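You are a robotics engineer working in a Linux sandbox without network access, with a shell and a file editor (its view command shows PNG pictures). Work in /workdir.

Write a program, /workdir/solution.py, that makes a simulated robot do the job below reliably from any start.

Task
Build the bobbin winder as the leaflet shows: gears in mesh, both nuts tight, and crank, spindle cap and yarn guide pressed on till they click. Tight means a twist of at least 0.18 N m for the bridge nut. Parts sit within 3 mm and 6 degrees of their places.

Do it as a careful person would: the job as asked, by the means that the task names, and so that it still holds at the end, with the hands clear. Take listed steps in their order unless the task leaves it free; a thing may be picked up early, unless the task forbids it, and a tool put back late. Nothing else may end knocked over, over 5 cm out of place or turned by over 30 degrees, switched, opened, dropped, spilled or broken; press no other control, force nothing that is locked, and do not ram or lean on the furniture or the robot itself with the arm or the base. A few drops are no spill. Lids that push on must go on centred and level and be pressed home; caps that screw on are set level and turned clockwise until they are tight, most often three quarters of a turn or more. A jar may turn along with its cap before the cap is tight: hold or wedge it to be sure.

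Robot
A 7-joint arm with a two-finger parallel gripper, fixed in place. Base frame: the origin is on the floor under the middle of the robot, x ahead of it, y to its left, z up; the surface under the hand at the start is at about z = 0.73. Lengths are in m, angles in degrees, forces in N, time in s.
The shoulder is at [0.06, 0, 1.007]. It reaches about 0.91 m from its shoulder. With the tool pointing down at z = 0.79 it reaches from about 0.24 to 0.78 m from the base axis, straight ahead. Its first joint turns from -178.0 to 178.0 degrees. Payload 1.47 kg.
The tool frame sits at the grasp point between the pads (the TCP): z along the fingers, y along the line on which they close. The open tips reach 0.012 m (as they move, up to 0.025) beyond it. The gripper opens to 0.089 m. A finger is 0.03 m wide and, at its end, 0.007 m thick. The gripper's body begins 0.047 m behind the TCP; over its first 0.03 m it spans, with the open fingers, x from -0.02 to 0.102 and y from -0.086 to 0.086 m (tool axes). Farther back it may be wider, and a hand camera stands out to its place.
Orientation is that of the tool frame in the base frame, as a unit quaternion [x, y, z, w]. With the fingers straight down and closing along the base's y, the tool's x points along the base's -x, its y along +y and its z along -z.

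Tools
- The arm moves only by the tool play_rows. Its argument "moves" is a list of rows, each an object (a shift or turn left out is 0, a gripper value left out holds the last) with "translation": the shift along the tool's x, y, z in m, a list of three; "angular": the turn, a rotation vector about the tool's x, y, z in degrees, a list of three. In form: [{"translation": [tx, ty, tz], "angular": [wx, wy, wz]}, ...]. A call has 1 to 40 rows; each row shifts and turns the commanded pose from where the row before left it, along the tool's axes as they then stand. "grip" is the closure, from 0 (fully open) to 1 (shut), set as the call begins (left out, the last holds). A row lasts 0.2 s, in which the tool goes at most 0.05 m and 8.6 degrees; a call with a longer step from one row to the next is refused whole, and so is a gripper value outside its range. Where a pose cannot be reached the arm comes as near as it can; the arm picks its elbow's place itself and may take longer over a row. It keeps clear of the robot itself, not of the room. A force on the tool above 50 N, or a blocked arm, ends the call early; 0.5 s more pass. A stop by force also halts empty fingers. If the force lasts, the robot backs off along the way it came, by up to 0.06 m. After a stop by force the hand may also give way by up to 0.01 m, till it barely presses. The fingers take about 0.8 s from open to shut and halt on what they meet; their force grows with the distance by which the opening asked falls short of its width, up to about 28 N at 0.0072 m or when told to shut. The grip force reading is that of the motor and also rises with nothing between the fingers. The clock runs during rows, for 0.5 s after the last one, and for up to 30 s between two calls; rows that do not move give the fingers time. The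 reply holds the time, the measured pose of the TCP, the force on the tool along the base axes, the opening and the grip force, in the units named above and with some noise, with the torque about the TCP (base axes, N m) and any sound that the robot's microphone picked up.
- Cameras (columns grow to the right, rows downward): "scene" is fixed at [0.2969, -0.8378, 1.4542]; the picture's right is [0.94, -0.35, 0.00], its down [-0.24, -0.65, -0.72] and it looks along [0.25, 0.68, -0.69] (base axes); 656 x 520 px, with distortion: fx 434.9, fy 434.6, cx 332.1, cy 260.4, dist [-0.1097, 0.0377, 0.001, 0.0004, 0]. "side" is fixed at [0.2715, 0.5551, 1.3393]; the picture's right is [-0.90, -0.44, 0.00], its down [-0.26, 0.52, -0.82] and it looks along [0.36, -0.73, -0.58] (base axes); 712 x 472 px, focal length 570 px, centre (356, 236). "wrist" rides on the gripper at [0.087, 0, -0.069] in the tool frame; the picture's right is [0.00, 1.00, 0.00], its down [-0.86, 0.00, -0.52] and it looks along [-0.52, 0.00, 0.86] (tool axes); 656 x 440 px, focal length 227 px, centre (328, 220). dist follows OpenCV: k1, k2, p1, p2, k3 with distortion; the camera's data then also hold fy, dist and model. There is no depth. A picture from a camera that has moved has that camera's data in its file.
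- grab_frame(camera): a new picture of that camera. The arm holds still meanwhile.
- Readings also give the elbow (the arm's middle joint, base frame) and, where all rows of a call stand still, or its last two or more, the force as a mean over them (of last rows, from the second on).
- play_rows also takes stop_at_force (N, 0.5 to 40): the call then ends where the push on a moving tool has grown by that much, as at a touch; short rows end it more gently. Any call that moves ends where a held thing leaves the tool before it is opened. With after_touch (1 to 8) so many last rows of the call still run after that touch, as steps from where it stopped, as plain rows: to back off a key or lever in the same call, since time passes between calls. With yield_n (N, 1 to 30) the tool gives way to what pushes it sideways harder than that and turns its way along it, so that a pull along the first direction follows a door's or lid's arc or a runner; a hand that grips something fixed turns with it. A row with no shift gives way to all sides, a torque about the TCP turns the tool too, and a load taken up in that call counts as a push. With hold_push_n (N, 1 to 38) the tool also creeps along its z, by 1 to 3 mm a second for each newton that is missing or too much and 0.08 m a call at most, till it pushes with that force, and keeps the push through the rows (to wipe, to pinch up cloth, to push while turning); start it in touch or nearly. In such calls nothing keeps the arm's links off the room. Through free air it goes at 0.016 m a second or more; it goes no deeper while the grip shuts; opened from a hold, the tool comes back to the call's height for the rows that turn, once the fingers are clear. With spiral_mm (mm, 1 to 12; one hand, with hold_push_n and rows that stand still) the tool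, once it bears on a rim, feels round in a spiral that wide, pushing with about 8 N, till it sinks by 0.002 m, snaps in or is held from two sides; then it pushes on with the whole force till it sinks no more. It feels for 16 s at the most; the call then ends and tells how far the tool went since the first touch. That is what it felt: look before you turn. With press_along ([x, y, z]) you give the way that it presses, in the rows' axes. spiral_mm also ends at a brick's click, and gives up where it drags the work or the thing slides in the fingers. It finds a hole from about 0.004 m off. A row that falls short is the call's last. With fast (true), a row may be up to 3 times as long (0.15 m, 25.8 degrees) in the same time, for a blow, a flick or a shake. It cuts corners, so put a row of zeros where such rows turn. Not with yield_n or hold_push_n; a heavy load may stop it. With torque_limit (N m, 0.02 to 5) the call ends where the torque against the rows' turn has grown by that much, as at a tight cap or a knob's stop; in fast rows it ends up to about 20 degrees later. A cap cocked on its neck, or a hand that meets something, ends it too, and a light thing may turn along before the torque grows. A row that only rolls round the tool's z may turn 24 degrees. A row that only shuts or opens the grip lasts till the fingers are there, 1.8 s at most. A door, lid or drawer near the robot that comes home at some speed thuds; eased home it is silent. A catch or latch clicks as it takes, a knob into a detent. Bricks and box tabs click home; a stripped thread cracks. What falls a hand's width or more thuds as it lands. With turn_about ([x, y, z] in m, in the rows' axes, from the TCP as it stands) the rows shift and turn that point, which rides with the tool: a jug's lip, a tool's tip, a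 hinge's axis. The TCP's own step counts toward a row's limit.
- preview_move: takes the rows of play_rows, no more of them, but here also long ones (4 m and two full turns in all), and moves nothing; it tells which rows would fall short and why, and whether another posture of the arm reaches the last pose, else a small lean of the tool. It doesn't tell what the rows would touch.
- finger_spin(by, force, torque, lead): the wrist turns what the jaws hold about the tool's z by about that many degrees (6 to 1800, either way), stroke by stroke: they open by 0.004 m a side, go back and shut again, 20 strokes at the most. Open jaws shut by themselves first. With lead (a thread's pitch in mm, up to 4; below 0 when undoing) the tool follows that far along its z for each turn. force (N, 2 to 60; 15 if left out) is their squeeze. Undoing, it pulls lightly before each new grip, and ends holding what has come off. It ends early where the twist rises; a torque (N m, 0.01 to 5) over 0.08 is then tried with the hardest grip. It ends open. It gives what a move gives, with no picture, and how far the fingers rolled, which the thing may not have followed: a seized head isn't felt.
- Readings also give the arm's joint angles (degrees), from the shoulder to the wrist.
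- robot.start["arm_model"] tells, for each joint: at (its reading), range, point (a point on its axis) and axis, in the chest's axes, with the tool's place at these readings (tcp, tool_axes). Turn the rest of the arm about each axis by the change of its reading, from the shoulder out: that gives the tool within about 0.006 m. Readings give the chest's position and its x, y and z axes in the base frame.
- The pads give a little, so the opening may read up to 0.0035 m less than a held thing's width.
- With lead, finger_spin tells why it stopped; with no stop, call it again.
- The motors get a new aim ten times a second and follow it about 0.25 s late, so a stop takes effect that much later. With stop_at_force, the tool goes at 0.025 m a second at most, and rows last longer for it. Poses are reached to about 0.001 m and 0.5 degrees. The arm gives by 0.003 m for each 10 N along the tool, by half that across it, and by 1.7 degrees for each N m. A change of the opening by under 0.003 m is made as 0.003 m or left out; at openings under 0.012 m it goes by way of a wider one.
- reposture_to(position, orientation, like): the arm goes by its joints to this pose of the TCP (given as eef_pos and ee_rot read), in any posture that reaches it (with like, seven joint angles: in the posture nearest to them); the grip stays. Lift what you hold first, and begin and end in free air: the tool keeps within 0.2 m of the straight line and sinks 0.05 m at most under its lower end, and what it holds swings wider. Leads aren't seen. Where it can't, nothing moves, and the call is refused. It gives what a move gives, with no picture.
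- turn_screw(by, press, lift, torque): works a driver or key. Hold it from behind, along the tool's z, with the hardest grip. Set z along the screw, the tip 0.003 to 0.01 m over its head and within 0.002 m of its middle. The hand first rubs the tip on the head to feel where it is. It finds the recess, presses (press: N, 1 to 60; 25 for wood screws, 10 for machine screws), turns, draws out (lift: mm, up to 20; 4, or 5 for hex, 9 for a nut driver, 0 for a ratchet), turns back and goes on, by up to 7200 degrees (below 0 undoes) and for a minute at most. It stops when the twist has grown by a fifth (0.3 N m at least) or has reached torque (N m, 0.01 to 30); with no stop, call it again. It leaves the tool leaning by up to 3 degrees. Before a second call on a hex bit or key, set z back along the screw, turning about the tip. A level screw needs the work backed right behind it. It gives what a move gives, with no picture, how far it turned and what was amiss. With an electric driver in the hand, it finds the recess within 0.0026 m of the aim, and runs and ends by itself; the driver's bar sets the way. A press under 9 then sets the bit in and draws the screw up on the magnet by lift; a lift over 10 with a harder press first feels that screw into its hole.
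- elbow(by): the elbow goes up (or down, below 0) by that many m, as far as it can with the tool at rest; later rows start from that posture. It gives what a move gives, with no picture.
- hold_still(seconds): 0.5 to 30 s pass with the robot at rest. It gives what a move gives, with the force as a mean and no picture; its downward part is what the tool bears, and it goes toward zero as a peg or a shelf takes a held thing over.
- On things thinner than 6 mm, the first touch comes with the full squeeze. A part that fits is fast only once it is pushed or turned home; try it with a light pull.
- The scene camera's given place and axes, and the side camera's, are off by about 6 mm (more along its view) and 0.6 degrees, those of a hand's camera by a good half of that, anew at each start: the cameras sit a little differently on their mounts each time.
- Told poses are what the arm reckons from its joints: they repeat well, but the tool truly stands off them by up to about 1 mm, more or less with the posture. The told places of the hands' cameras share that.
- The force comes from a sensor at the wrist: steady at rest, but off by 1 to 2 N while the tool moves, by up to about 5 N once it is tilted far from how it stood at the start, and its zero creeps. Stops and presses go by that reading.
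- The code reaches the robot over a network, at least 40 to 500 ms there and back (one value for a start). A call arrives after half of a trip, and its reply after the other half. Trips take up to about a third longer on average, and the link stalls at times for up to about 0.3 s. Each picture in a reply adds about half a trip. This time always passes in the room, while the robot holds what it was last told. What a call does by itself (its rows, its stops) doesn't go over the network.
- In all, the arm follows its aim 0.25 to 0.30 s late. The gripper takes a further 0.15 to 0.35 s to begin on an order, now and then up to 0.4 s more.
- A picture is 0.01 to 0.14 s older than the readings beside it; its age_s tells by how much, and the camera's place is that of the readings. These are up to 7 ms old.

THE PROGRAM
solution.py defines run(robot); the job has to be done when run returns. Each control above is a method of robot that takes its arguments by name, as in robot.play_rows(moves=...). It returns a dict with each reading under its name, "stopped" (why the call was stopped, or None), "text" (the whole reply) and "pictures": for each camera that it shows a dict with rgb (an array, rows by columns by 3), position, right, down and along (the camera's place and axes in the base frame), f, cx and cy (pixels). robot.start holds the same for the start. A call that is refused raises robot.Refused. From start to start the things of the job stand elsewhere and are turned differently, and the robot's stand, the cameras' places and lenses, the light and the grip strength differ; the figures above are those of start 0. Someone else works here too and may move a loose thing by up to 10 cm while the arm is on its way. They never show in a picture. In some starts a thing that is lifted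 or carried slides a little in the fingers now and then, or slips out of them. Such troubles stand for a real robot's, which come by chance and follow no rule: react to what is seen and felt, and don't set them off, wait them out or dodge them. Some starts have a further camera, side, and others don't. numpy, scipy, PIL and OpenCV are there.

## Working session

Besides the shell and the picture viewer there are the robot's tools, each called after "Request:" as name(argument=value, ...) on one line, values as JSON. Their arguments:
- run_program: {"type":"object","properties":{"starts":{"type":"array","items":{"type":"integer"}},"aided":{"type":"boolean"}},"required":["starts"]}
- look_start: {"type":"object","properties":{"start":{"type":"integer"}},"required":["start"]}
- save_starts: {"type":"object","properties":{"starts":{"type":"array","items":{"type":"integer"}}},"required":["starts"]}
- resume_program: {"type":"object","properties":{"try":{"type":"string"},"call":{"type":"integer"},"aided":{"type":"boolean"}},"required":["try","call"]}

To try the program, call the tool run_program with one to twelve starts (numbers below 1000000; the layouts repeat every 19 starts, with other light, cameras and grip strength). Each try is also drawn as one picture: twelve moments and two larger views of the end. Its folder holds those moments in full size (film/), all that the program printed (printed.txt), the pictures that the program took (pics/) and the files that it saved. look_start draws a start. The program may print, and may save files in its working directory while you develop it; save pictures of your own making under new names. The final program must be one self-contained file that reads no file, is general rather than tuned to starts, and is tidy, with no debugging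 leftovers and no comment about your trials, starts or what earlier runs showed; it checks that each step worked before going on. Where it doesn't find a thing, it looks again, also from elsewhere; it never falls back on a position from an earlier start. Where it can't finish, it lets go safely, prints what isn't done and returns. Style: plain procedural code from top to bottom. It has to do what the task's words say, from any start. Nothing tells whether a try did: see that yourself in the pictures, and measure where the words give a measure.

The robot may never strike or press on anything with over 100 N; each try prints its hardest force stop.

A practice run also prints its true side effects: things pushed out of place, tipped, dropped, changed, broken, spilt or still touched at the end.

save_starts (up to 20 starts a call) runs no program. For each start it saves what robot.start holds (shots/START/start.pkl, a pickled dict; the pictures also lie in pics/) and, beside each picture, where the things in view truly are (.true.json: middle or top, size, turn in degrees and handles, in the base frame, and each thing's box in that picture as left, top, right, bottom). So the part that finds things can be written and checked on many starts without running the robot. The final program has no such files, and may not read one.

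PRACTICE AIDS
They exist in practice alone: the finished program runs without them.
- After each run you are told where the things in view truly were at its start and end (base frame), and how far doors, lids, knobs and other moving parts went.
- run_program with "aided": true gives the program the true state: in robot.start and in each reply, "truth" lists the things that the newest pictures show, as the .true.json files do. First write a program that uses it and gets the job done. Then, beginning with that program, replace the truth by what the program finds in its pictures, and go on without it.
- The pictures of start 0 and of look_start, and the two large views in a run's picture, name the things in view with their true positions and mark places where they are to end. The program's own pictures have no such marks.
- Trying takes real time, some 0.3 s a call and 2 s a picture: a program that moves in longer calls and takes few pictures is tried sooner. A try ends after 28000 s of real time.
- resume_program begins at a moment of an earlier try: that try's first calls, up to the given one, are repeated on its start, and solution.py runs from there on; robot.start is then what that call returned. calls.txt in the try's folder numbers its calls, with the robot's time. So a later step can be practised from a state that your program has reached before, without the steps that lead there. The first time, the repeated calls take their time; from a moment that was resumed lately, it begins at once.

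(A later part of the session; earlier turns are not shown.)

```bash
cd /workdir && cat src/6_job.py
```

```text
# ------------------------------------------------- keeping track of things

WANTED = ["base", "leaflet"] + [step["name"] for step in STEPS]
SURVEY_HEIGHT = TABLE + 0.25


def loose_parts():
    return [thing for thing in NOW["things"] if not thing["fitted"] and thing is not NOW["held"]]


def views_from(poses):
    views = []
    for pose in poses:
        try:
            travel(pose, WIDEST)
            views.append(look())
        except Setback as setback:
            print(f"One view is left out: {setback}.")
    return views


def views_of_table(offset):
    """Pictures from two arcs round the shoulder."""
    centre = shift(*NOW["shoulder"][:2], SURVEY_HEIGHT)
    return views_from([centre @ turn("z", bearing + offset) @ hand_pose([radius, 0, 0], 0, 30)
                       for radius, bearings in ((0.38, (48, 16, -16, -48)),
                                                (0.63, (-50, -25, 0, 25, 50)))
                       for bearing in bearings])


def views_of_place(point, height):
    """Pictures of one place from three sides."""
    centre = shift(*point[:2], TABLE + height) @ turn("z", bearing_of(point))
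    poses = [centre @ turn("z", azimuth) @ hand_pose([-back, 0, 0], 0, tilt)
             for azimuth, back, tilt in ((-90, 0.02, 0), (0, 0.03, 0), (0, 0.1, 30), (90, 0.02, 0))]
    return views_from([pose for pose in poses if posture_for(pose) is not None])


def move_winder(pose):
    """Give the base plate a new pose, and take along what is fitted to it."""
    change = pose @ inv(NOW["base"]["pose"])
    for thing in NOW["things"]:
        if thing is NOW["base"] or "step" in thing:
            thing["pose"] = change @ thing["pose"]


def find_base(views):
    """Find the base plate, and learn from its edges how the camera sits on its mount."""
    known, NOW["things"] = NOW["things"], []
    base = search("base", views)
    NOW["things"] = known
    if base is None:
        raise Setback("the base plate isn't in sight")
    if NOW["base"] is None:
        NOW["base"] = dict(base, fitted=True)
        known.append(NOW["base"])
        fit(NOW["base"], views, (5, 5, 0, 0, 0, 3), (9, 7, 5, 4, 3, 2, 1.5, 1.5),
            mount_play=MOUNT_PLAY)
        views += views_of_place(middle_of(base), 0.19)
        fit(NOW["base"], views, (3, 3, 0, 0, 0, 1), (4, 3, 2, 1.5, 1.5, 1.5), mount_play=MOUNT_PLAY)
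    else:
        turned = base["pose"][:3, 1] @ NOW["base"]["pose"][:3, 1] < 0
        move_winder(base["pose"] @ turn("z", 180 * turned))
        follow_base()


def base_as_seen(views):
    """The base plate's pose in these pictures, or None if they don't show it there, and how much
    better than the known pose that suits them."""
    base = NOW["base"]
    known, before = base["pose"], rating(base, views)
    settle(base, views, (3, 3, 0, 0, 0, 1))
    seen, after = base["pose"], rating(base, views)
    base["pose"] = known
    return seen if after > 0.27 else None, after - before


def base_stays(views):
    """Whether pictures that weren't taken for it give no sign that the base plate was pushed."""
    seen, gain = base_as_seen(views)
    return seen is not None and gain < 0.09


def follow_base():
    """Look at the base plate from three sides and mend its pose; tell whether it is in sight."""
    seen, gain = base_as_seen(views_of_place(middle_of(NOW["base"]), 0.24))
    if seen is not None and gain > 0.035:
        move_winder(seen)
    return seen is not None


def is_there(thing, views):
    """Fit a loose thing anew, and tell whether the pictures bear it out."""
    before = thing["pose"]
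    settle(thing, views)
    if rating(thing, views) > 0.38:
        return True
    thing["pose"] = before
    return thing["trusted"]


def check_stance(thing, views):
    """A small part looks much alike however it rests, till it is seen from close by."""
    def mark(pose):
        thing["pose"] = pose
        fit(thing, views, (3, 3, 3 * thing["awkward"], 0, 0, 15), (4, 3, 3, 2, 1.5, 1.5))
        alike = angle_between(thing["pose"][:3, 2], seemed[:3, 2]) < 20
        return rating(thing, views) + 0.02 * alike, alike, thing["pose"]

    views = views + thing.pop("close views", [])
    seemed, spot = thing["pose"], shift(*middle_of(thing)[:2], bottom_of(thing))
    poses = [seemed] + [spot @ turn("z", yaw) @ rest for rest in thing["rests"]
                        for yaw in range(0, 360, 360 if stands(rest) else 30)]
    _, alike, best = max(map(mark, poses), key=lambda entry: entry[0])
    thing["pose"] = seemed if alike else best
    if not alike:
        thing["close views"] = views
        raise Setback(f"the {thing['name']} rests otherwise than it seemed")


def check_loose_parts(views, parts):
    """Forget those of the parts that the pictures should show and don't."""
    for thing in parts:
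        shown = [view for view in best_views(thing, views) if share_in_sight(thing, view) > 0.7]
        before = thing["pose"]
        if shown and not is_there(thing, shown):
            lose(thing)
        elif norm(thing["pose"][:3, 3] - before[:3, 3]) < 3 * MM:
            thing["pose"] = before


def missing():
    names = [thing["name"] for thing in NOW["things"]]
    return [name for name in KIT for _ in range(WANTED.count(name) - names.count(name))]


def find_part(name, views):
    """Search for a part: round where it was lost, all over the table and, if it is needed now,
    on other things."""
    if name not in NOW["lost"]:
        usual = KIT[name]["rests"][:2 if name == "crank" else 1]
        return search(name, views, rests=usual) or search(name, views)
    area = NOW["lost"][name][:2] + np.array([[-0.15], [0.15]])
    found = [search(name, views, area)]
    # A part that seems to touch the base plate may be leaning on its edge.
    if not found[0] or found[0]["rating"] < 0.6 or gap_between(found[0], NOW["base"]) < 3 * MM:
        found.append(search(name, views))
        if name == NOW["needed"]:
            found.append(search(name, views, area, askew=True))
    return max(filter(None, found), key=lambda thing: thing["rating"] - 0.05 * thing["awkward"],
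               default=None)


def take_stock():
    """Look the table over, and find whatever isn't known or is no longer where it was."""
    views = views_of_table((0, 9, -9)[NOW["surveys"] % 3])
    NOW["surveys"] += 1
    if not views:
        raise Setback("the table can't be looked over")
    if NOW["base"] is None:
        map_table(views)
    if NOW["base"] is None or not (base_stays(best_views(NOW["base"], views)) or follow_base()):
        find_base(views)
    check_loose_parts(views, loose_parts())
    for place in NOW["lost"].values():
        views += views_of_place(place, 0.21)
    for name in missing():
        thing = find_part(name, views)
        if thing:
            # A part that turns up where it was missed merely looks odd from some sides.
            thing["trusted"] = norm(middle_of(thing) - NOW["lost"].pop(name, UP)) < 4 * MM
            NOW["things"].append(thing)
        if thing and name == "leaflet":
            thing["fitted"] = True
            close_off(thing)
    map_clutter(views)
    NOW["in doubt"] = False


# ------------------------------------------------------ taking and putting

def gap_between(a, b):
    return cKDTree(placed(a["pose"], a["hull"])).query(placed(b["pose"], b["hull"]))[0].min()


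def first_grasp(parts, step):
    for planner, thing in product((grasp_to_fit, grasp_to_move), parts):
        gather_obstacles(thing)
        grasp = planner(thing, step)
        if grasp:
            return thing, grasp
    return None


def shift_clear(thing, way):
    """Push or drag a part out of a place where it can't be gripped."""
    if way is None:
        raise Setback(f"the {thing['name']} can't be reached")
    start, lane, on_top = way["start"], way["lane"], way["on top"]
    views = best_views(thing, views_of_place(way["place"], 0.21))
    if views and not is_there(thing, views):
        NOW["in vain"].append((thing["name"], way["place"]))
        raise Setback(f"the {thing['name']} isn't where it seemed")
    if norm(middle_of(thing) - way["place"]) > 6 * MM:
        raise Setback(f"the {thing['name']} stands a little elsewhere")
    NOW["shifts"].append(way)
    travel(start @ shift(z=-HOVER), 0)
    reach(start @ shift(z=-0.04))
    short = feel_way(start @ shift(z=-4 * MM * on_top), step=4 * MM)
    if on_top and short < 0.01:
        if feel_way(shift(z=-0.012) @ NOW["hand"], 3, 1.5 * MM) > 2 * MM:
            pressing = shift(z=-MM) @ NOW["hand"]
            move(pressing, MM, 2)
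            feel_way(shift(*lane) @ pressing, 7)
        move(shift(z=6 * MM) @ NOW["hand"], 3 * MM)
    elif short < 3 * MM:
        feel_way(shift(*lane) @ start)
        reach(shift(*-0.005 * unit(lane)) @ NOW["hand"])
    raise Setback(f"the {thing['name']} had to be shifted clear")


def choose_part(step):
    """A loose part for a step, or one that is in its way, and the grasp to take it with."""
    if NOW["in doubt"] or not any(thing["name"] == step["name"] for thing in loose_parts()):
        take_stock()
    parts = [thing for thing in loose_parts() if thing["name"] == step["name"]]
    if not parts:
        raise Setback(f"the {step['name']} isn't in sight")
    parts = [thing for thing in parts if thing["awkward"]] or parts
    parts.sort(key=lambda thing: norm(middle_of(thing) - place_of(step)[:3, 3]))
    if choice := first_grasp(parts, step):
        return choice
    # What looks like clutter close by may be a mere shadow, and the fingers go in by feel.
    for thing in parts:
        gaps = cKDTree(placed(thing["pose"], thing["hull"])).query(NOW["clutter"])[0]
        NOW["clutter"], thing["awkward"] = NOW["clutter"][gaps > 0.035], True
    if choice := first_grasp(parts, step):
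        return choice
    thing = parts[0]
    gather_obstacles(thing)
    way = way_to_shift(thing)
    # Where it can't be shifted, a slanting hand may need room for some way round the part.
    for other in sorted(loose_parts(), key=lambda other: gap_between(thing, other)):
        if (other["name"] != thing["name"] and not other["shifted"]
                and gap_between(thing, other) < (0.03 if way else 0.1)):
            gather_obstacles(other)
            for grasp in ways_to_move(other, other["rests"][0]):
                other["shifted"] = True
                return other, grasp
    try:
        shift_clear(thing, way)
    finally:
        lose(thing)


def lift_clear(least, force):
    """Lift the held part straight up, at least so far, and till it is off any pin; tell whether
    it came free with less than this force."""
    thing = NOW["held"]
    gather_obstacles()
    outline = cKDTree(placed(thing["pose"], thing["hull"])[:, :2])
    near = outline.query(NOW["obstacles"][:, :2], distance_upper_bound=0.01)[0] < 0.01
    rise = max(least, np.max(NOW["obstacles"][near, 2], initial=TABLE) + 0.015 - bottom_of(thing))
    return (rise <= 0 or feel_way(shift(z=rise) @ NOW["hand"], force, 5 * MM) < 0.012
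            or not NOW["stopped"])


def let_go():
    """Open the fingers a little and draw them back."""
    thing, hand = NOW["held"], NOW["hand"]
    NOW["held"] = None
    set_opening(thing["width"] + RELEASE_ROOM)
    move(hand @ shift(z=-0.06), 0.012)
    return thing


def take(thing, grasp):
    """Close in on a part, looking twice on the way, grip it and lift it."""
    if not stands(thing["pose"]):
        thing["pose"] = grasp["twin"]
    hand = grasp["twin"] @ grasp["tool"]
    travel(hand @ shift(z=-HOVER), grasp["opening"])
    views = []
    for _ in range(2):
        views.append(look())
        near = [other for other in loose_parts() if other is not thing
                and norm(middle_of(other) - middle_of(thing)) < 0.15 + other["size"]]
        if not is_there(thing, views[-1:]):
            lose(thing)
        check_loose_parts(views[-1:], near)
        if NOW["in doubt"]:
            raise Setback("something is no longer where it was")
        planned, hand = hand, turned_like(thing, grasp["twin"]) @ grasp["tool"]
        if norm((hand - planned)[:3, 3]) > 6 * MM:
            raise Setback(f"the {thing['name']} stands a little elsewhere")
        reach(hand @ shift(z=-0.035))
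    if thing["strayed"] and is_small(thing):
        check_stance(thing, views)
    if feel_way(hand, step=4 * MM) > 3 * MM:
        NOW["failed grasps"].append(hand)
        lose(thing)
        raise Setback(f"the fingers met something beside the {thing['name']}")
    set_opening(0)
    if abs(NOW["opening"] - grasp["width"]) > 3.5 * MM:
        NOW["failed grasps"].append(hand)
        NOW["in vain"].append((thing["name"], middle_of(thing)))
        lose(thing)
        raise Setback(f"the fingers didn't get hold of the {thing['name']}")
    centred = shift(y=-(inv(NOW["hand"]) @ hand)[1, 3])
    thing.update({"in hand": centred @ inv(NOW["hand"]) @ thing["pose"], "width": grasp["width"],
                  "on table": grasp.get("down", grasp["twin"]) @ grasp["tool"]})
    NOW["held"] = thing
    if not lift_clear(0.03, 6):
        NOW["failed grasps"].append(hand)
        feel_way(hand)
        lose(let_go())
        raise Setback(f"the {thing['name']} doesn't come free")


def resting(thing, pose):
    """The pose nearest to this one in which a thing rests on the table."""
    ups = [rest[2, :3] for rest in thing["rests"]]
    if thing["period"] < 360:
        ups = [placed(turn("z", heading(pose[2]) - heading(up)), up) for up in ups]
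    up = pose[:3, :3] @ max(ups, key=lambda up: up @ pose[2, :3])
    pose = turned_about(placed(pose, thing["middle"]), spin(np.cross(up, UP))) @ pose
    return shift(z=TABLE - placed(pose, thing["hull"])[:, 2].min()) @ pose


def set_down(hand):
    """Set the part down on the table, with the hand at about this pose."""
    thing = NOW["held"]
    pose = resting(thing, hand @ thing["in hand"])
    hand = pose @ inv(thing["in hand"])
    # It may have slid down in the fingers by as much as it stood over their tips.
    tips = placed(hand, fingertip(thing["width"]) * UP)
    slide = max(11 * MM, placed(pose, thing["hull"])[:, 2].max() - tips[2])
    travel(shift(z=slide + 0.014) @ hand)
    if feel_way(shift(z=-7 * MM) @ hand, 3, 2 * MM) > slide + 7 * MM:
        under = placed(thing["pose"], thing["hull"]) - 0.01 * UP
        NOW["clutter"] = np.vstack([NOW["clutter"], under])
        raise Setback(f"something lies where the {thing['name']} was to be set down")
    let_go()["pose"] = pose
    if thing["awkward"]:
        lose(thing)


def put_aside():
    """Set the held part down on a free spot, or else where it was taken."""
    thing = NOW["held"]
    if not lift_clear(0, 15):
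        raise Setback(f"the {thing['name']} doesn't come free")
    stance = resting(thing, thing["on table"] @ thing["in hand"])
    downs = [way_down(shift(*(spot - placed(stance, thing["middle"])) * [1, 1, 0]) @ stance,
                      inv(thing["in hand"]), thing["width"], 0.03, range(0, 360, 15))
             for spot in free_spots(thing)]
    set_down(next((down["hand"] for down in downs if down), thing["on table"]))
    lose(thing)


def get_clear():
    """After a setback: put down what is held, and take the hand away from the work."""
    for tries_left in range(4, 0, -1):
        try:
            play([STILL] * 4)
            if NOW["held"] and tries_left > 1:
                put_aside()
            elif NOW["held"]:
                feel_way(shift(z=TABLE - bottom_of(NOW["held"])) @ NOW["hand"], 3)
                lose(let_go())
            else:
                if NOW["grip"] == 1:
                    set_opening(NOW["opening"] + RELEASE_ROOM)
                reach(NOW["hand"] @ shift(z=-0.05))
            return
        except Exception as setback:
            print(f"While getting clear: {setback}.")


# ---------------------------------------------------------------- building

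ATTEMPTS = 15
TIGHT = 0.21  # N m, with a margin over the 0.18 that the bridge nuts need
DABS = [placed(turn("z", 360 * k / count), np.array([radius * MM, 0, 0]))
        for radius, count in ((0, 1), (1.7, 6), (3.2, 9)) for k in range(count)]


def rolling(angle, rate):
    """Rows that turn the hand about its own axis, clockwise as seen from behind it."""
    count = int(abs(angle) / rate) + 1
    return [dict(STILL, angular=[0, 0, float(angle / count)])] * count


def roll(angle, rate=20, nudge=np.zeros(3)):
    """Shift the hand by a nudge in the base's axes, and then roll it."""
    first = dict(STILL, translation=(nudge @ NOW["hand"][:3, :3]).tolist())
    play([first] + rolling(angle, rate) + [STILL])


def thread_on(step):
    """Bring the held part over its pin and lower it by feel till it rests."""
    thing = NOW["held"]
    gather_obstacles()
    # The grasp came out a little otherwise than planned, which may use up some of the margin.
    NOW["slack"] += 1.5 * MM
    way = way_in(step, inv(thing["in hand"]), thing["width"])
    if way is None:
        raise Setback(f"there is no room to bring the {thing['name']} in")
    over, hand = step["entry"] - step["rest"], way["hand"]
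    travel(shift(z=over + 0.02) @ hand)
    view = look()
    if share_in_sight(NOW["base"], view) > 0.3 and rating(NOW["base"], [view]) < 0.2:
        raise Setback("the base plate is no longer where it was")
    reach(shift(z=over + 5 * MM) @ hand)
    guide, below = thing["name"] == "yarn guide", shift(z=-8 * MM)
    for attempt in range(len(DABS) if guide else 8):
        # A part may have slid in the fingers, so it may touch a little early or late.
        if feel_way(below @ hand) > 11 * MM and guide:
            feel_way(below @ hand, 10)
        height = NOW["hand"][2, 3] - hand[2, 3]
        if height < -7 * MM and not (NOW["stopped"] or step["falls"]):
            break
        if height < min(6.5 * MM, 0.6 * over):
            return
        if guide:
            # Rubbing would tip it in the fingers, so it dabs round the socket's hole instead.
            move(shift(z=max(over - height, 0) + 4 * MM) @ NOW["hand"], 5 * MM)
            hand = shift(*DABS[attempt]) @ way["hand"]
            reach(shift(z=NOW["hand"][2, 3] - hand[2, 3]) @ hand)
        elif "gear" in thing["name"] and height < over - 8 * MM:
            # Turn till the teeth find their gaps, and ease back so that their flanks come free.
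            side, angle = (-1) ** attempt, min(thing["period"], 24)
            rows = rolling(side * angle, 1.5) + rolling(-side * 2.4, 0.5) + [STILL] * 2
            play(rows, hold_push_n=4)
            hand = hand @ turn("z", side * (angle - 2.4))
        else:
            play([STILL] * 5, hold_push_n=8, spiral_mm=5, press_along=(-hand[2, :3]).tolist())
            hand = shift(*(NOW["hand"] - hand)[:2, 3]) @ hand
            reach(shift(z=NOW["hand"][2, 3] - hand[2, 3] + 1.5 * MM) @ hand, 1)
    raise Setback(f"the {thing['name']} doesn't go home")


def is_seated(thing, views):
    seat = thing["pose"]
    settle(thing, views, (1.5, 1.5, 1.5, 0, 0, 2), 2 * MM)
    seen = rating(thing, views) > 0.3 and norm((thing["pose"] - seat)[:3, 3]) < 9 * MM
    thing["pose"] = turned_like(dict(thing, pose=seat), thing["pose"])
    return seen


def check_seat(thing):
    """Look whether a part that has been let go is at its place; if in doubt, from all sides."""
    if thing["trusted"]:
        thing["trusted"] = False
        return
    view = look()
    seated = is_seated(thing, [view])
    if seated and base_stays([view]):
        return
    NOW["in doubt"] = not follow_base()
    if seated or is_seated(thing, best_views(thing, views_of_place(middle_of(thing), 0.24))):
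        thing["trusted"] = True
        raise Setback(f"the {thing['name']} needed a second look")
    lose(thing)
    raise Setback(f"the {thing['name']} isn't at its place")


def hand_over(thing, height, width, yaws):
    """Bring the hand over a fitted part and look at it; tell the pose at which the fingertips,
    this far apart, stand at this height on the part."""
    gather_obstacles(thing)
    way = way_down(thing["pose"] @ shift(z=height + fingertip(width)), POINTING_DOWN, width,
                   0.05, yaws)
    if way is None:
        raise Setback(f"there is no room for the hand at the {thing['name']}")
    before = thing["pose"]
    travel(shift(z=0.05) @ way["hand"], width + RELEASE_ROOM if width else 0)
    check_seat(thing)
    return shift(*(thing["pose"] - before)[:3, 3]) @ way["hand"]


def free_roll(hand, opening, step):
    """How far the hand can roll one way before it nears something or the end of its wrist."""
    angle = 0
    while (abs(NOW["joints"][6] + angle + step) < 120
           and hand_clearance(hand @ turn("z", angle + step), opening) > 3 * MM):
        angle += step
    return angle


def nut_stroke(hand, angle):
    """Grip the nut, turn it, open and roll back; tell the twist at the end of the turn."""
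    width, free = GRIPS["nut"][0]["width"], NOW["hand"][:3, 3]
    set_opening(0)
    if abs(NOW["opening"] - width) > 3.5 * MM:
        raise Setback("the fingers didn't get hold of the nut")
    gripping, sink = NOW["hand"][:3, 3], (0.4 + angle / 360) * MM
    roll(angle, 12, -sink * UP)
    # The nut draws the hand toward its stud: the next stroke begins nearer to there.
    drawn = (gripping + NOW["hand"][:3, 3]) / 2 - free
    twist = NOW["twist"]
    set_opening(width + RELEASE_ROOM)
    twist = NOW["twist"] - twist
    roll(-angle, 20, 0.6 * np.r_[drawn[:2], hand[2, 3] - free[2]] + sink * UP)
    return twist


def tighten(nut):
    """Run a nut down its thread, stroke by stroke, till the wrist feels that it is tight."""
    width = GRIPS["nut"][0]["width"]
    across = heading((inv(NOW["base"]["pose"]) @ nut["pose"])[:, 0])
    hand = hand_over(nut, 3.5 * MM - nut["step"]["loose"], width, np.arange(0, 360, 30) - across)
    reach(shift(z=0.02) @ hand)
    if feel_way(hand, step=4 * MM) > 3 * MM:
        raise Setback("the fingers met something beside the nut")
    gather_obstacles(nut)
    ahead, back = [free_roll(hand, width + PICK_ROOM, step) for step in (3, -3)]
    stroke, stiff = max(ahead - back, 20), 0
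    roll(back)
    for _ in range(int(4000 / stroke)):
        stiff += nut_stroke(hand, min(stroke, 60) if stiff else stroke) > 0.06
        if stiff < 2:
            continue
        start = NOW["hand"]
        note(NOW["robot"].finger_spin(by=min(stroke, 60), force=28, torque=TIGHT, lead=1))
        NOW["grip"], tight = None, "torque asked" in (NOW["stopped"] or "")
        play([STILL] * 2)
        if tight:
            move(shift(z=0.06) @ NOW["hand"], 0.012)
            return
        move(start, 0.004)
        stiff = 1
    raise Setback("the nut isn't tight")


def crank_error(crank):
    """Look from three sides how far the crank is turned anticlockwise from its place."""
    def mark(angle):
        crank["pose"] = seat @ turn("z", angle)
        fit(crank, views, (1.5, 1.5, 1.5, 0, 0, 4), (3, 2, 1.5, 1.5))
        return rating(crank, views) - abs(angle) / 1000, heading((inv(seat) @ crank["pose"])[:, 0])

    seat = shift(z=crank["step"]["loose"]) @ place_of(crank["step"])
    views = views_of_place(middle_of(crank), 0.2)
    error = max(map(mark, range(-42, 43, 6)))[1]
    crank["pose"] = seat @ turn("z", error)
    return error


def point_crank(crank):
    """Turn the crank on its shaft till its knob points as the leaflet shows."""
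    width = GRIPS["crank"][0]["width"]
    for allowed in (3, 4, 5):
        error = crank_error(crank)
        if abs(error) < allowed:
            return
        hand = hand_over(crank, 4 * MM, width, (0, 180))
        reach(shift(z=0.02) @ hand)
        if feel_way(hand, step=4 * MM) > 3 * MM:
            raise Setback("the fingers met something beside the crank")
        set_opening(0)
        roll(error, 2)
        set_opening(width + RELEASE_ROOM)
        move(shift(z=0.05) @ NOW["hand"], 0.012)
    raise Setback("the crank doesn't point the right way")


def press_home(thing):
    """Press on a part with shut fingers, harder and harder, till it clicks."""
    hand = hand_over(thing, thing["step"]["press at"], 0, range(0, 360, 15))
    reach(shift(z=0.015) @ hand)
    feel_way(shift(z=-5 * MM) @ hand, 3)
    # Under a push the arm gives outward; leaning the push inward makes up for that.
    inward = unit((NOW["shoulder"] - hand[:3, 3]) * [1, 1, 0])
    along = unit((0.2 * inward - UP) @ hand[:3, :3]).tolist()
    for force in (12, 20, 27, 33, 38, 38):
        if not NOW["clicked"]:
            play([STILL] * 6, hold_push_n=force, press_along=along)
    reach(shift(z=0.05) @ hand, 3)
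    if not NOW["clicked"]:
        raise Setback(f"the {thing['name']} hasn't clicked")


def put_in_place(step):
    """Fetch the part of a step, by way of the table if need be, and put it on its pin."""
    for _ in range(5):
        thing, grasp = choose_part(step)
        take(thing, grasp)
        if "down" not in grasp:
            break
        set_down(thing["on table"])
    else:
        raise Setback(f"the {thing['name']} can't be taken the right way")
    NOW["clicked"] = False
    thread_on(step)
    let_go()
    seat = turned_like(dict(thing, pose=shift(z=step["loose"]) @ place_of(step)), thing["pose"])
    thing.update(pose=seat, fitted=True, trusted=False, step=step)
    check_seat(thing)
    return thing


def do_step(step):
    NOW["needed"] = step["name"]
    for _ in range(ATTEMPTS):
        try:
            if NOW["in doubt"]:
                take_stock()
            thing = next((thing for thing in NOW["things"] if thing.get("step") is step), None)
            thing = thing or put_in_place(step)
            if step["name"] == "nut":
                tighten(thing)
            if step["name"] == "crank":
                point_crank(thing)
            if step["press at"]:
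                press_home(thing)
            thing["pose"] = shift(z=-step["loose"]) @ thing["pose"]
            return True
        except Exception as setback:
            print(f"Beginning again: {setback}.")
            get_clear()
    return False


def run(robot):
    NOW.update({"robot": robot, "things": [], "held": None, "base": None, "lost": {}, "surveys": 0,
                "in vain": [], "failed grasps": [], "in doubt": True, "clicked": False,
                "dropped": set(), "shifts": [], "grip": None, "clutter": np.zeros((0, 3))})
    learn_arm(robot.start)
    note(robot.start)
    learn_mount(robot.start["pictures"]["wrist"])
    reach(shift(z=max(0, SURVEY_HEIGHT - NOW["hand"][2, 3])) @ NOW["hand"])
    left = list(STEPS)
    while left and do_step(left[0]):
        left.pop(0)
    get_clear()
    if left:
        print("Not done: " + ", ".join(step["name"] for step in left) + ".")
    else:
        print("The bobbin winder is built.")
```

```bash
cd /workdir && cat src/3_search.py && cat src/5_plan.py
```

```text
# ---------------------------------------------------------- finding things

# Ranges of lightness, redness and blueness, as logarithms against the table's wood.
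COLOURS = {
    "wood": ((-0.55, 0.55), (-0.04, 0.06), (-0.19, 0.22)),
    "wood in any light": ((-1, 0.9), (-0.08, 0.1), (-0.35, 0.19)),
    "shade": ((-1.3, -0.3), (-0.04, 0.07), (-0.18, 0.12)),
    "beech": ((-0.2, 0.9), (-0.05, 0.06), (-0.2, 0.16)),
    "birch": ((-0.8, 0.7), (-0.12, -0.025), (-0.05, 0.23)),
    "black": ((-3, -0.22), (-0.1, 0.08), (0.08, 0.55)),
    "blue": ((-1.6, 0.4), (-0.4, 0.1), (0.52, 1.4)),
    "brass": ((-2, 0.45), (-0.6, -0.02), (-2.5, -0.22)),
    "brown": ((-2, -0.28), (0.07, 0.28), (-0.35, 0.3)),
    "green": ((-1.6, 0.3), (-0.7, -0.16), (0.08, 0.45)),
    "orange": ((-1.1, 0.2), (0.11, 0.33), (-0.55, -0.04)),
    "red": ((-1.8, 0.35), (0.33, 1.3), (-0.05, 0.5)),
    "steel": ((-0.45, 1), (-0.11, 0.06), (0.2, 0.55)),
    "white": ((-0.15, 1), (-0.14, 0.02), (0.22, 0.5)),
    "paper": ((-0.15, 1), (-0.14, 0.04), (0.2, 0.55)),
}
SOFTNESS = np.array([0.08, 0.012, 0.025], np.float32)
CELL = 3 * MM
WORK_AREA = np.array([[0.2, -0.84], [1.05, 0.84]])
ON_TABLE, ANYHOW = (3, 3, 0, 0, 0, 4), (4, 4, 4, 10, 10, 10)
MOUNT_PLAY = (4, 4, 4, 0.5, 0.5, 0.5)


def likeness(tones, colour):
    """How well tones suit a colour, from 0 to 1."""
    low, high = (np.array(COLOURS[colour]).T + NOW["wood"]).astype(np.float32)
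    above = tones - low
    # Where the picture's red is burnt out, a thing may be redder than it looks.
    above[..., 1] += 0.07 * (tones @ np.float32([1, 0.667, -0.613]) > np.log(258))
    inside = np.minimum(above, high - tones) / SOFTNESS
    return (0.5 + 0.5 * np.tanh(inside / 2)).prod(-1)


def busyness(view):
    """Over 1 where the picture has an edge, under 1 where it is as calm as the wood's grain."""
    slope = np.sqrt((view["across"] ** 2 + view["down"] ** 2).sum(2))
    return cv2.dilate(slope, np.ones((3, 3))) / float(0.07 * np.exp(NOW["wood"][0]))


def from_above(view, image, area, height):
    """An image of the view, cast on a level plane and laid out in cells (x by y)."""
    lens = np.array([[view["f"], 0, view["centre"][0]], [0, view["f"], view["centre"][1]],
                     [0, 0, 1]])
    cells = np.array([[0, CELL, area[0, 0]], [CELL, 0, area[0, 1]], [0, 0, TABLE + height],
                      [0, 0, 1]])
    mapping = lens @ inv(camera_of(view))[:3] @ cells
    rows, columns = np.round((area[1] - area[0]) / CELL).astype(int)
    cast = cv2.warpPerspective(image, mapping, (columns, rows),
                               flags=cv2.INTER_LINEAR | cv2.WARP_INVERSE_MAP)
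    depth = mapping[2, 0] * np.arange(columns) + mapping[2, 1] * np.arange(rows)[:, None]
    cast[depth + mapping[2, 2] < 0.05] = 0
    return cast


def cells_of(points):
    """Index of these points in maps of the work area."""
    cells = np.round((points[..., :2] - WORK_AREA[0]) / CELL).astype(int)
    return tuple(cells.clip(0, np.array(NOW["table"].shape) - 1).T)


def map_table(views):
    """Learn the colour of the table, which fills the room ahead, and how far it goes."""
    points = lattice(spaced(0.35, 0.75, 0.01), spaced(-0.4, 0.4, 0.01), [TABLE])
    tones = [sampled(view["tones"], pixels)[sampled(free_of_hand(view), pixels) > 0.9]
             for view in views for pixels in [pixels_of(view, points)]]
    NOW["wood"] = np.median(np.vstack(tones), 0)
    votes = sum(from_above(view, (likeness(view["tones"], "wood in any light") - 0.55)
                           * free_of_hand(view), WORK_AREA, 0) for view in views)
    patches = ndimage.label(ndimage.binary_opening(votes > 0.05, iterations=7))[0]
    wooden = patches == 1 + np.argmax(np.bincount(patches.ravel())[1:])
    table = np.zeros(wooden.shape, np.uint8)
    cv2.fillConvexPoly(table, cv2.convexHull(cv2.findNonZero(wooden.astype(np.uint8))), 1)
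    NOW["table"] = ndimage.distance_transform_edt(np.pad(table, 1))[1:-1, 1:-1] * CELL


def close_off(leaflet):
    """No part lies under the leaflet: its stand is there."""
    under = np.zeros(NOW["table"].shape, bool)
    under[cells_of(placed(leaflet["pose"], leaflet["hull"]))] = True
    NOW["table"] = np.minimum(NOW["table"], ndimage.distance_transform_edt(~under) * CELL + 0.012)


def map_clutter(views):
    """Points of whatever else stands on the table: the columns that hide it in every view."""
    images = []
    for view in views:
        free = unexplained(view, 5)
        wooden = np.maximum(likeness(view["tones"], "wood"), likeness(view["tones"], "shade"))
        bare = (wooden > 0.25) & (busyness(view) < 1)
        images.append(np.dstack([free * bare, free * ~bare]))
    standing, points = NOW["table"] > 0.03, [np.zeros((0, 3))]
    for height in np.arange(0.004, 0.13, 0.006):
        bare, hidden = sum(from_above(view, image, WORK_AREA, height)
                           for view, image in zip(views, images)).transpose(2, 0, 1)
        standing &= (bare < 0.5) & (hidden > 1.5)
        cells = np.argwhere(standing)
        points.append(np.c_[WORK_AREA[0] + cells * CELL, np.full(len(cells), TABLE + height)])
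    NOW["clutter"] = np.vstack(points)


def probes_of(kind, rest):
    """Points on a resting part with their colours, points on its edges, and points round it."""
    shuffle = np.random.default_rng(0).permutation
    above = placed(inv(rest), UP)
    facing = kind["normals"] @ rest[2, :3]
    covered = blocked(kind["solids"], kind["skin"] + 0.3 * MM * kind["normals"], above)
    inner = np.r_[shuffle(np.flatnonzero(~covered & (facing > 0.3)))[:40],
                  shuffle(np.flatnonzero(np.abs(facing) < 0.3))[:20]]
    skin = placed(rest, (kind["skin"] - 1.5 * MM * kind["normals"])[inner])
    rim = placed(rest, shuffle(kind["rim"][~blocked(kind["solids"], kind["rim"], above)])[:40])
    hull = placed(rest, kind["hull"])
    foot = hull[hull[:, 2] < 0.08, :2]
    ring = lattice(*[spaced(side.min() - 0.01, side.max() + 0.01, 2 * MM) for side in foot.T], [0])
    distance = cKDTree(foot).query(ring[:, :2])[0]
    ring = shuffle(ring[(distance > 4.5 * MM) & (distance < 7 * MM)])
    under = blocked(kind["solids"], placed(inv(rest), ring), above)
    return skin, kind["colours"][inner], rim, ring[np.argsort(under, kind="stable")[:40]]


def odd_stances(kind):
    """The ways in which a part that fell may lie on or against other things."""
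    if kind["period"] < 360:
        leaning = [turn("y", angle) for angle in np.arange(22.5, 181, 22.5)]
    else:
        leaning = [turn(axis, angle) @ rest for rest in kind["rests"] + [UPSIDE_DOWN, ON_SIDE]
                   for axis in "xy" for angle in (-30, -15, 15, 30)]
    return kind["rests"] + [laid_down(kind, stance) for stance in leaning]


def likely_poses(name, views, area, rests, heights):
    """Poses, on the table or so high over it, at which the views' colours and edges suit a
    part; the best come first."""
    kind, layers, found, askew = KIT[name], {}, [], len(heights) > 1
    border = int(kind["size"] / CELL) + 6
    wider = area + np.array([[-1], [1]]) * border * CELL
    masks = [free_of_hand(view) if askew else unexplained(view, 2) for view in views]
    looks = {colour: [likeness(view["tones"], colour) for view in views]
             for colour in {"wood", *kind["colours"]}}
    looks["edge"] = [np.tanh(0.5 * busyness(view) ** 2) for view in views]

    def layer(look, height):
        """How much the views have that look at that height, from -100 to 100."""
        key = look, round(height / (2 * CELL))
        if key not in layers:
            total = sum(from_above(view, cv2.merge([(image - 0.5) * mask, mask]), wider,
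                                   key[1] * 2 * CELL)
                        for view, image, mask in zip(views, looks[look], masks))
            layers[key] = np.round(200 * total[..., 0] / (total[..., 1] + 0.3)).astype(np.int8)
        return layers[key]

    def gathered(maps, points, yaws):
        rows, columns = np.array(maps[0].shape) - 2 * border
        totals = np.zeros((len(yaws), rows, columns), np.int16)
        for total, yaw in zip(totals, yaws):
            offsets = (placed(turn("z", yaw), points)[:, :2] / CELL).round().astype(int) + border
            for image, (i, j) in zip(maps, offsets):
                total += image[i:i + rows, j:j + columns]
        return totals / np.float32(200 * len(maps))

    step = np.clip(np.degrees(2 * CELL / kind["size"]), 3, 15)
    sectors = [spaced(start, start + 60, step) for start in range(0, 360, 60)]
    for rest in rests:
        skin, colours, rim, ring = probes_of(kind, rest)
        round_one = kind["period"] < 360 and abs(rest[2, 2]) > 0.99
        for height, yaws in product(heights, [[0]] if round_one else sectors):
            around = (0.4 * layer("wood", 0) * (not askew)
                      - 0.6 * np.max([layer(c, height) for c in set(colours)], 0)).astype(np.int8)
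            inside = gathered([layer(c, z + height) for c, z in zip(colours, skin[:, 2])],
                              skin, yaws)
            outline = (gathered([layer("edge", z + height) for z in rim[:, 2]], rim, yaws) / 2
                       + gathered([around] * len(ring), ring, yaws))
            scores = inside + np.minimum(outline, 2 * inside + 0.3)
            best = scores.max(0)
            for i, j in np.argwhere((best == ndimage.maximum_filter(best, 9)) & (best > 0.1)):
                found.append((best[i, j], np.r_[area[0] + CELL * np.array([i, j]), TABLE + height],
                              yaws[np.argmax(scores[:, i, j])], rest))
    for _, place, yaw, rest in sorted(found, key=lambda entry: -entry[0]):
        if NOW["table"][cells_of(place)] > 0.015:
            yield shift(*place) @ turn("z", yaw) @ rest


def edge_support(thing, view):
    """The share of a thing's edges that a picture bears out, and how many it could show."""
    _, pixels, normals = edges_in(thing, view)
    if len(pixels) < 12:
        return 0.0, 0
    miss, clear = nearest_edges(view, pixels, normals, 2)
    return np.mean(clear * np.exp(-0.5 * miss ** 2)), len(pixels)


def rating(thing, views):
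    """How well the pictures bear a thing out by its edges and colours, from 0 to 1."""
    marks, weights = [0.0], [1e-9]
    for view in views:
        support, count = edge_support(thing, view)
        eye = placed(inv(thing["pose"]), camera_of(view)[:3, 3])
        facing = (unit(eye - thing["skin"]) * thing["normals"]).sum(1)
        front = np.flatnonzero(facing > 0.3)
        front = front[::1 + len(front) // 150]
        front = front[in_sight(thing, view, (thing["skin"] + 0.3 * MM * thing["normals"])[front])]
        if count and len(front):
            tones = sampled(view["tones"], pixels_of(view, placed(thing["pose"],
                                                                  thing["skin"][front])))
            suits = np.zeros(len(front))
            for colour in set(thing["colours"][front]):
                suits += likeness(tones, colour) * (thing["colours"][front] == colour)
            marks.append(np.sqrt(support * np.average(suits, weights=facing[front])))
            weights.append(count)
    return np.average(marks, weights=weights)


def share_in_sight(thing, view):
    """How much of a thing's near side a picture shows, past the hand and the other things."""
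    eye = placed(inv(thing["pose"]), camera_of(view)[:3, 3])
    points = (thing["skin"] + 0.3 * MM * thing["normals"])[::1 + len(thing["skin"]) // 300]
    points = points[~blocked(thing["solids"], points, eye)]
    return in_sight(thing, view, points).sum() / max(len(points), 1)


def best_views(thing, views, count=3):
    """The views that show most of a thing, and from nearest by."""
    def worth(view):
        if not sampled(free_of_hand(view), pixels_of(view, hull)).any():
            return 0
        return share_in_sight(thing, view) ** 2 / norm(camera_of(view)[:3, 3] - middle_of(thing))

    hull = placed(thing["pose"], thing["hull"][::9])
    worths = [worth(view) for view in views]
    return [views[k] for k in np.argsort(worths)[::-1][:count] if worths[k] > 0.2]


def snap_to_edges(thing, views, poses, offsets):
    """Give a thing that one of the poses, moved by one of the offsets, with most edges under it."""
    marks = np.zeros((len(poses), len(offsets)))
    for mark, pose in zip(marks, poses):
        thing["pose"] = pose
        for view in views:
            points, _, normals = edges_in(thing, view)
            every = slice(None, None, 1 + len(points) // 250)
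            pixels = pixels_of(view, points[every] + offsets[:, None])
            mark += edge_strength(view, pixels, normals[every]).sum(1) / (pixels.shape[1] + 10)
    pose, offset = np.unravel_index(np.argmax(marks), marks.shape)
    thing["pose"] = shift(*offsets[offset]) @ poses[pose]


def settle(thing, views, play=ON_TABLE, within=6 * MM):
    """Fit a thing whose place is roughly known; a gear's teeth may stand anyhow."""
    spins = np.arange(0, thing["period"], 2.5) if 0 < thing["period"] < 360 else [0]
    span = np.linspace(-within, within, 11)
    snap_to_edges(thing, views[:2], [thing["pose"] @ turn("z", angle) for angle in spins],
                  lattice(span, span, [0]))
    fit(thing, views, play, (3, 2, 1.5, 1.5))


def overlap(a, b):
    """Whether two things would stand in each other's place."""
    if norm(middle_of(a) - middle_of(b)) > a["size"] + b["size"]:
        return False
    small, big = sorted((a, b), key=lambda thing: thing["size"])
    skin = placed(inv(big["pose"]) @ small["pose"], small["skin"])
    return np.mean(inside_of(big["solids"], skin)
                   | (cKDTree(big["skin"]).query(skin)[0] < 3 * MM)) > 0.4


def has_room(thing):
    return not any(overlap(thing, known) for known in NOW["things"])


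def credit(thing, views):
    """A candidate's rating, less something if few views show it, if it lies far from the base
    plate, or if the fingers have felt for it there in vain."""
    shown = min(1, sum(share_in_sight(thing, view) for view in views) / 1.8)
    off = norm(middle_of(thing) - middle_of(NOW["base"] or thing))
    in_vain = sum(name == thing["name"] and norm(middle_of(thing) - place) < thing["size"]
                  for name, place in NOW["in vain"])
    return rating(thing, views) * shown ** 0.4 * min(1, 1.5 - 0.8 * off) * 0.75 ** in_vain


def search(name, views, area=WORK_AREA, rests=None, askew=False):
    """The likeliest place of a part that isn't among the known things yet, or None. An askew
    part needn't rest on the bare table."""
    found, play = [], ANYHOW if askew else ON_TABLE
    poses = likely_poses(name, views, area,
                         odd_stances(KIT[name]) if askew else rests or rests_of(name),
                         np.arange(0, 0.075, 0.012) if askew else [0])
    things = (dict(thing_at(name, pose), awkward=askew) for pose in poses)
    for thing in islice(filter(has_room, things), 50 if askew else 10):
        shown = best_views(thing, views, 4 if askew else 3)
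< truncated lines 293-397 >
...), [touch @ axes[:3, :3] for touch in grip["touches"]]
    offsets = lattice(np.arange(-20, 21), [0], np.arange(-36, 25, 0.5))
    places = np.vstack(touches).mean(0) + offsets * MM
    holds = []
    for touch in touches:
        x, _, z = np.moveaxis(touch - places[:, None], 2, 0)
        side = 0.015 - np.abs(x)
        margin = np.minimum(side, np.minimum(tip - z, z - tip + 0.038))
        holds.append(((margin / (2 * MM)).clip(0, 1) * (1 + 10 * side - (tip - z))).mean(1))
    corners = np.vstack([corners_of(hand_boxes(grip["width"] + room)).reshape(-1, 3)
                         for room in (0, PICK_ROOM)])
    for stance in stances:
        rise = (stance @ axes)[2]
        holds.append(9 * (places @ rise[:3] + rise[3] + (corners @ rise[:3]).min() > 1.4 * MM))
    hull = thing["hull"][::3] @ axes[:3, :3]
    for aside in (0, -6, 6, -11, 11) if thing["awkward"] else (0,):
        hold = np.min(holds, 0) * (offsets[:, 0] == aside if aside else 1)
        good = np.argsort(-hold)[:np.sum(hold > 0.4)]
        for k in good[::1 + len(good) // (6 if aside else 50)]:
            if all(gaps_to_hand(hull - places[k], grip["width"] + room).min() > MM
                   for room in (4 * MM, PICK_ROOM)):
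                yield axes @ shift(*places[k]), 6 * (1 - min(hold[k], 1)) + abs(aside) / 3
                break


def grasps_of(thing, grips, goal, steepest):
    """Ways to take a thing such that the hand leans by no more than steepest once it is in the
    goal stance, the handiest first."""
    grasps = []
    floors = bottom_of(thing) + np.array([1, 8, 15]) * MM if thing["awkward"] else [TABLE]
    for twins, floor in product(twins_of(thing), floors):
        stance = shift(z=-floor) @ twins[0]
        for grip, side, tilt in product(grips, (1, -1), TILTS):
            down = -np.sign(stance[2, 2]) * UP if stands(stance) else -stance[2, :3]
            y, axes = side * grip["closing"], np.eye(4)
            if abs(y @ down) > 0.6 or abs(y @ goal[2, :3]) > 0.2:
                continue
            if thing["awkward"]:
                down = unit(down - y * (y @ down))
            y = unit(y - down * (y @ down))
            axes[:3, :3] = np.array([np.cross(y, down), y, down]).T
            axes = axes @ turn("y", tilt)
            lean = angle_between((goal @ axes)[:3, 2], -UP)
            if lean > steepest:
                continue
            off = thing["skin"].mean(0) - np.vstack(grip["touches"]).mean(0)
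            lever = abs(off @ np.cross(y, stance[2, :3])) / MM
            for (tool, cost), twin in product(pad_places(thing, grip, axes, [stance, goal]), twins):
                hand = twin @ tool
                roll = abs(wrapped(heading(hand[:, 0]) - bearing_of(hand[:3, 3])))
                # With the camera on the low side of the hand, it sees the part at a flat angle.
                flat = max(0, -np.degrees(np.arcsin(hand[2, 0])) - 25)
                cost += max(abs(tilt), lean) / 15 + (roll / 90) ** 2 + flat / 4 + lever / 12
                if flat < 15:
                    grasps.append(dict(twin=twin, tool=tool, width=grip["width"], cost=cost * MM))
    return sorted(grasps, key=lambda grasp: grasp["cost"])


def merit_of(poses, opening):
    """The room that the hand has at these poses, less something for a strained arm."""
    merit = 0.012
    for pose in poses:
        merit = min(merit, hand_clearance(pose, opening))
        if merit < 2.5 * MM:
            return None
    postures = [posture_for(pose) for pose in (poses[0], poses[-1])]
    if any(joints is None or arm_clearance(joints) < 0 for joints in postures):
        return None
    strain = max(max(0, 65 - joints[3]) / 5 + max(0, 15 - abs(joints[5])) / 3
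                 + max(0, abs(joints[6]) - 140) / 8 + abs(joints[4]) / 45 for joints in postures)
    return merit - strain * MM


def best_of(options, judge):
    """The option with the most merit for its cost; options come cheapest first."""
    best, best_worth = None, -np.inf
    for option in options:
        if 0.012 - option["cost"] < best_worth + 0.5 * MM:
            break
        merit = judge(option)
        if merit is not None and merit - option["cost"] > best_worth:
            best, best_worth = option, merit - option["cost"]
    return best


def approach_of(hand):
    return [hand @ shift(z=-back) for back in (0, 0.015, 0.035, 0.06, HOVER)]


def pick_merit(grasp):
    """The merit of a grasp, less if one like it has failed and none if two have. Where room is
    short, the fingers open less for it."""
    hand = grasp["twin"] @ grasp["tool"]
    poses = approach_of(hand)
    failures = sum(norm(placed(hand - other, 0.02 * UP)) < 0.015
                   and abs(hand[:3, 1] @ other[:3, 1]) > 0.85 for other in NOW["failed grasps"])
    for room, doubt in ((PICK_ROOM, 0), (PICK_ROOM / 2, 5 * MM)) if failures < 2 else ():
        grasp["opening"] = grasp["width"] + room
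        merit = merit_of(poses[:-1] + [shift(z=0.03) @ hand] + poses[-1:], grasp["opening"])
        if merit is not None:
            return merit - doubt - 8 * MM * failures
    return None


def way_down(target, tool, width, height, yaws):
    """The best yaw about the target's z at which to lower a held part to it from a height."""
    options = []
    for yaw in yaws:
        pose = turned_about(target[:3, 3], turn("z", yaw)) @ target
        hand = pose @ tool
        roll = abs(wrapped(heading(hand[:, 0]) - bearing_of(hand[:3, 3])))
        options.append(dict(yaw=yaw, pose=pose, hand=hand, cost=(roll / 90) ** 2 * MM))

    def judge(option):
        above = [shift(z=rise) @ option["hand"] for rise in spaced(0, height, 0.015)]
        option["merit"] = merit_of(approach_of(option["hand"])[:4] + above, width + RELEASE_ROOM)
        return option["merit"]

    return best_of(sorted(options, key=lambda option: option["cost"]), judge)


def free_spots(thing):
    """Roomy places on the table within easy reach, the handiest first."""
    spots = lattice(*[spaced(*span, 0.02) for span in WORK_AREA.T], [TABLE])
    tall = NOW["obstacles"][NOW["slack"] < 5 * MM]
    room = np.minimum(cKDTree(tall[:, :2]).query(spots[:, :2])[0], NOW["table"][cells_of(spots)])
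    radius = norm((spots - NOW["shoulder"])[:, :2], axis=1)
    worth = (room.clip(0, 0.11) - (np.abs(radius - 0.51) - 0.07).clip(0)
             - 0.1 * norm(spots - middle_of(thing), axis=1))
    worth[room < norm(thing["hull"][:, :2] - thing["middle"][:2], axis=1).max() + 0.025] = -9
    chosen = []
    while len(chosen) < 3 and worth.max() > -1:
        chosen.append(spots[np.argmax(worth)])
        worth[norm(spots - chosen[-1], axis=1) < 0.09] = -9
    return chosen


def grasp_to_fit(thing, step):
    """A grasp with which a thing can go straight to its place in the winder, or None."""
    guide, known = thing["name"] == "yarn guide", {}
    if thing["awkward"] or not (stands(thing["pose"]) or guide):
        return None

    def judge(grasp):
        merit = pick_merit(grasp)
        key = grasp["tool"].tobytes()
        if merit is not None and key not in known:
            known[key] = way_in(step, grasp["tool"], grasp["width"])
        return None if merit is None or known[key] is None else min(merit, known[key]["merit"])

    stance = shift(z=-12.5 * MM) if guide else UPRIGHT
    return best_of(grasps_of(thing, GRIPS[thing["name"]][:1], stance, 56 if guide else 1), judge)


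def ways_to_move(thing, stance):
    """Grasps of a thing, each with a pose in this stance to set it down in."""
    grips = GRIPS[thing["name"]] + SPARE_GRIPS[thing["name"]] * thing["awkward"]
    # A small part can only be turned over if it is let go a little above the table.
    fall = shift(z=7 * MM * is_small(thing))
    grasps, spots = grasps_of(thing, grips, fall @ stance, 56), free_spots(thing)
    for _ in range(3):
        grasp = best_of(grasps, pick_merit)
        for spot in spots if grasp else ():
            yaws = range(0, 360, 15)
            while down := way_down(shift(*spot) @ stance, grasp["tool"], grasp["width"] + 6 * MM,
                                   0.03, yaws):
                yield dict(grasp, down=down["pose"])
                yaws = [yaw for yaw in yaws if abs(wrapped(yaw - down["yaw"])) > 70]
        grasps = [other for other in grasps if grasp and other["tool"] is not grasp["tool"]]


def grasp_to_move(thing, step, hops=2):
    """A grasp, with a pose to set the thing down in, that brings it nearer to being fitted."""
    ready = max(thing["rests"], key=lambda rest: rest[2, 2])
    for grasp in ways_to_move(thing, ready):
        if grasp_to_fit(dict(thing, pose=grasp["down"], awkward=False), step):
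            return grasp
    hops += thing["awkward"]
    for stance in thing["rests"] * (hops > 1):
        for grasp in islice(ways_to_move(thing, stance), 4):
            if grasp_to_move(dict(thing, pose=grasp["down"], awkward=False), step, hops - 1):
                return grasp
    return None


def lanes_of(thing):
    """Level shifts of a thing, first those that rub least and give it most room within reach."""
    hull, tops = placed(thing["pose"], thing["hull"][::5]), NOW["obstacles"][:, 2]
    walls = cKDTree(NOW["obstacles"][tops > bottom_of(thing) + 3 * MM])

    def hindrance(lane):
        path = hull + np.linspace(0.15, 1, 7)[:, None, None] * lane
        end = middle_of(thing) + lane
        return (np.mean(MM / NOW["tree"].query(path)[0].clip(MM, 0.04))
                + 5 * np.mean(walls.query(path)[0] < 2 * MM)
                + 2 * max(0, norm((end - NOW["shoulder"])[:2]) - 0.72)
                + (NOW["table"][cells_of(end)] < 0.04))

    angles = heading(thing["pose"][:, 1]) + np.arange(0, 360, 15)
    lanes = [(0.035 + thing["size"] / 2) * turn("z", angle)[:3, 0] for angle in angles]
    return np.array(sorted(lanes, key=hindrance))


def shut_hands(azimuths):
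    """Poses of the shut hand at several slants, each with its lowest edge at the origin."""
    for (tilt, lean), azimuth in product(LEANS, azimuths):
        axes = hand_pose([0, 0, 0], azimuth, tilt) @ turn("x", lean)
        tips = placed(axes, lattice([-0.015, 0.015], [-0.007, 0.007], [fingertip(0)]))
        yield shift(*-tips[tips[:, 2] < tips[:, 2].min() + 0.1 * MM].mean(0)) @ axes


def pushes_along(thing, lane):
    """Poses of the shut hand just behind a thing, from which it can be pushed along a lane."""
    def is_off(pose):
        return gaps_to_hand(placed(inv(pose), hull), 0).min() > 4 * MM

    hull, backs = placed(thing["pose"], thing["hull"][::3]), np.arange(12, 160, 3) * MM
    low, high = hull[:, 2].min() + 3 * MM, hull[:, 2].max() - 0.01
    for height in np.arange(low, max(low, high) + MM, 0.015) if thing["awkward"] else [low]:
        aim = np.r_[hull[np.abs(hull[:, 2] - height - 5 * MM) < 9 * MM, :2].mean(0), height]
        for hand in shut_hands(heading(lane) + np.arange(0, 360, 90)):
            poses = (shift(*aim - back * unit(lane)) @ hand for back in backs)
            start = next(filter(is_off, poses), None)
            if start is not None and all(map(is_off, approach_of(start))):
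                yield start


def spots_on_top(thing):
    """Places on a low thing where a fingertip can bear on it, from its middle outward."""
    skin = placed(thing["pose"], thing["skin"])
    level = skin[thing["normals"] @ thing["pose"][2, :3] > 0.8]
    if np.ptp(skin[:, 2]) > 0.042 or not len(level):
        return []
    middle, radius, spots = middle_of(thing), 0.55 * thing["size"], []
    for aim in [middle, *circle(middle[:2], 0, radius, 0.8 * radius)[0]]:
        spot = level[np.argmin(norm((level - aim)[:, :2], axis=1) - level[:, 2] / 2)]
        if all(norm(spot - other) > 5 * MM for other in spots):
            spots.append(spot)
    return spots


def way_to_shift(thing):
    """A push with the shut fingers, or a drag with them on top, that gives a thing more room and
    is unlike those that were tried at this place; or None."""
    def fits(start):
        return lowest_point(start, 0) > 2 * MM and all(hand_clearance(pose, 0) > 2.5 * MM
                                                       for pose in approach_of(start))

    # The fingers go by feel, so they may use up some of the margin.
    NOW["slack"] += 1.5 * MM
    tops = [shift(*spot + 2 * MM * UP) @ hand
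            for spot, hand in product(spots_on_top(thing), shut_hands(range(0, 360, 15)))]
    tops, place, lanes = list(filter(fits, tops)), middle_of(thing), lanes_of(thing)
    for lane, on_top in product([*lanes, *0.5 * lanes], (False, True)):
        if any(norm(way["place"] - place) < 8 * MM and way["on top"] == on_top
               and angle_between(way["lane"], lane) < 50 for way in NOW["shifts"]):
            continue
        for start in tops if on_top else filter(fits, pushes_along(thing, lane)):
            poses = [shift(*share * lane) @ start for share in np.linspace(0.15, 1, 7)]
            if merit_of(approach_of(start)[::-1] + poses, 0) is not None:
                return {"place": place, "start": start, "lane": lane, "on top": on_top}
    return None


# ------------------------------------------------------------- the leaflet

def step_of(name, at, seat, entry, yaw=0, loose=0.0, let_go=None, press_at=0):
    """Heights over the table, in mm: seat, of the part's foot at the end; entry, of what it is
    threaded on; let_go, where the hand has to stop. It stays loose mm higher till it is made
    fast, and may be pressed home press_at mm over its foot."""
    return {"name": name, "place": shift(*np.r_[at, seat] * MM) @ turn("z", yaw),
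            "entry": (entry - seat) * MM, "loose": loose * MM, "falls": let_go is not None,
            "rest": ((let_go or seat) - seat + loose) * MM, "press at": press_at * MM}


STEPS = [
    step_of("double gear", DOUBLE_PIN, 10, 40),
    step_of("spindle gear", SPINDLE_PIN, 10, 40),
    step_of("large gear", LARGE_PIN, 10, 40),
    step_of("spacer", FAR_STUD, 10, 72),
    step_of("spacer", NEAR_STUD, 10, 72),
    step_of("bridge", (0, 26.5), 48, 151),
    step_of("nut", FAR_STUD, 58, 72, loose=5.8),
    step_of("nut", NEAR_STUD, 58, 72, loose=5.8),
    step_of("crank", LARGE_PIN, 76, 87, yaw=-90, loose=1.5, press_at=16),
    step_of("drive collar", SPINDLE_PIN, 62, 151, let_go=92),
    step_of("bobbin", SPINDLE_PIN, 74, 151),
    step_of("spindle cap", SPINDLE_PIN, 141, 151, loose=1.3, press_at=18),
    step_of("tension disc", POST, 40, 72),
    step_of("yarn guide", SOCKET, 12, 25.5, loose=1, press_at=66),
    step_of("tension weight", POST, 49, 72),
]


def place_of(step):
    return NOW["base"]["pose"] @ step["place"]


def way_in(step, tool, width):
    """How the hand best stands when it brings a part to its place, or None."""
    keyed = KIT[step["name"]]["period"] == 360
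    yaws = [0] if keyed else np.arange(0, 360, 15) - heading(tool[:, 1])
    return way_down(shift(z=step["rest"]) @ place_of(step), tool, width,
                    step["entry"] - step["rest"] + 0.03, yaws)
```

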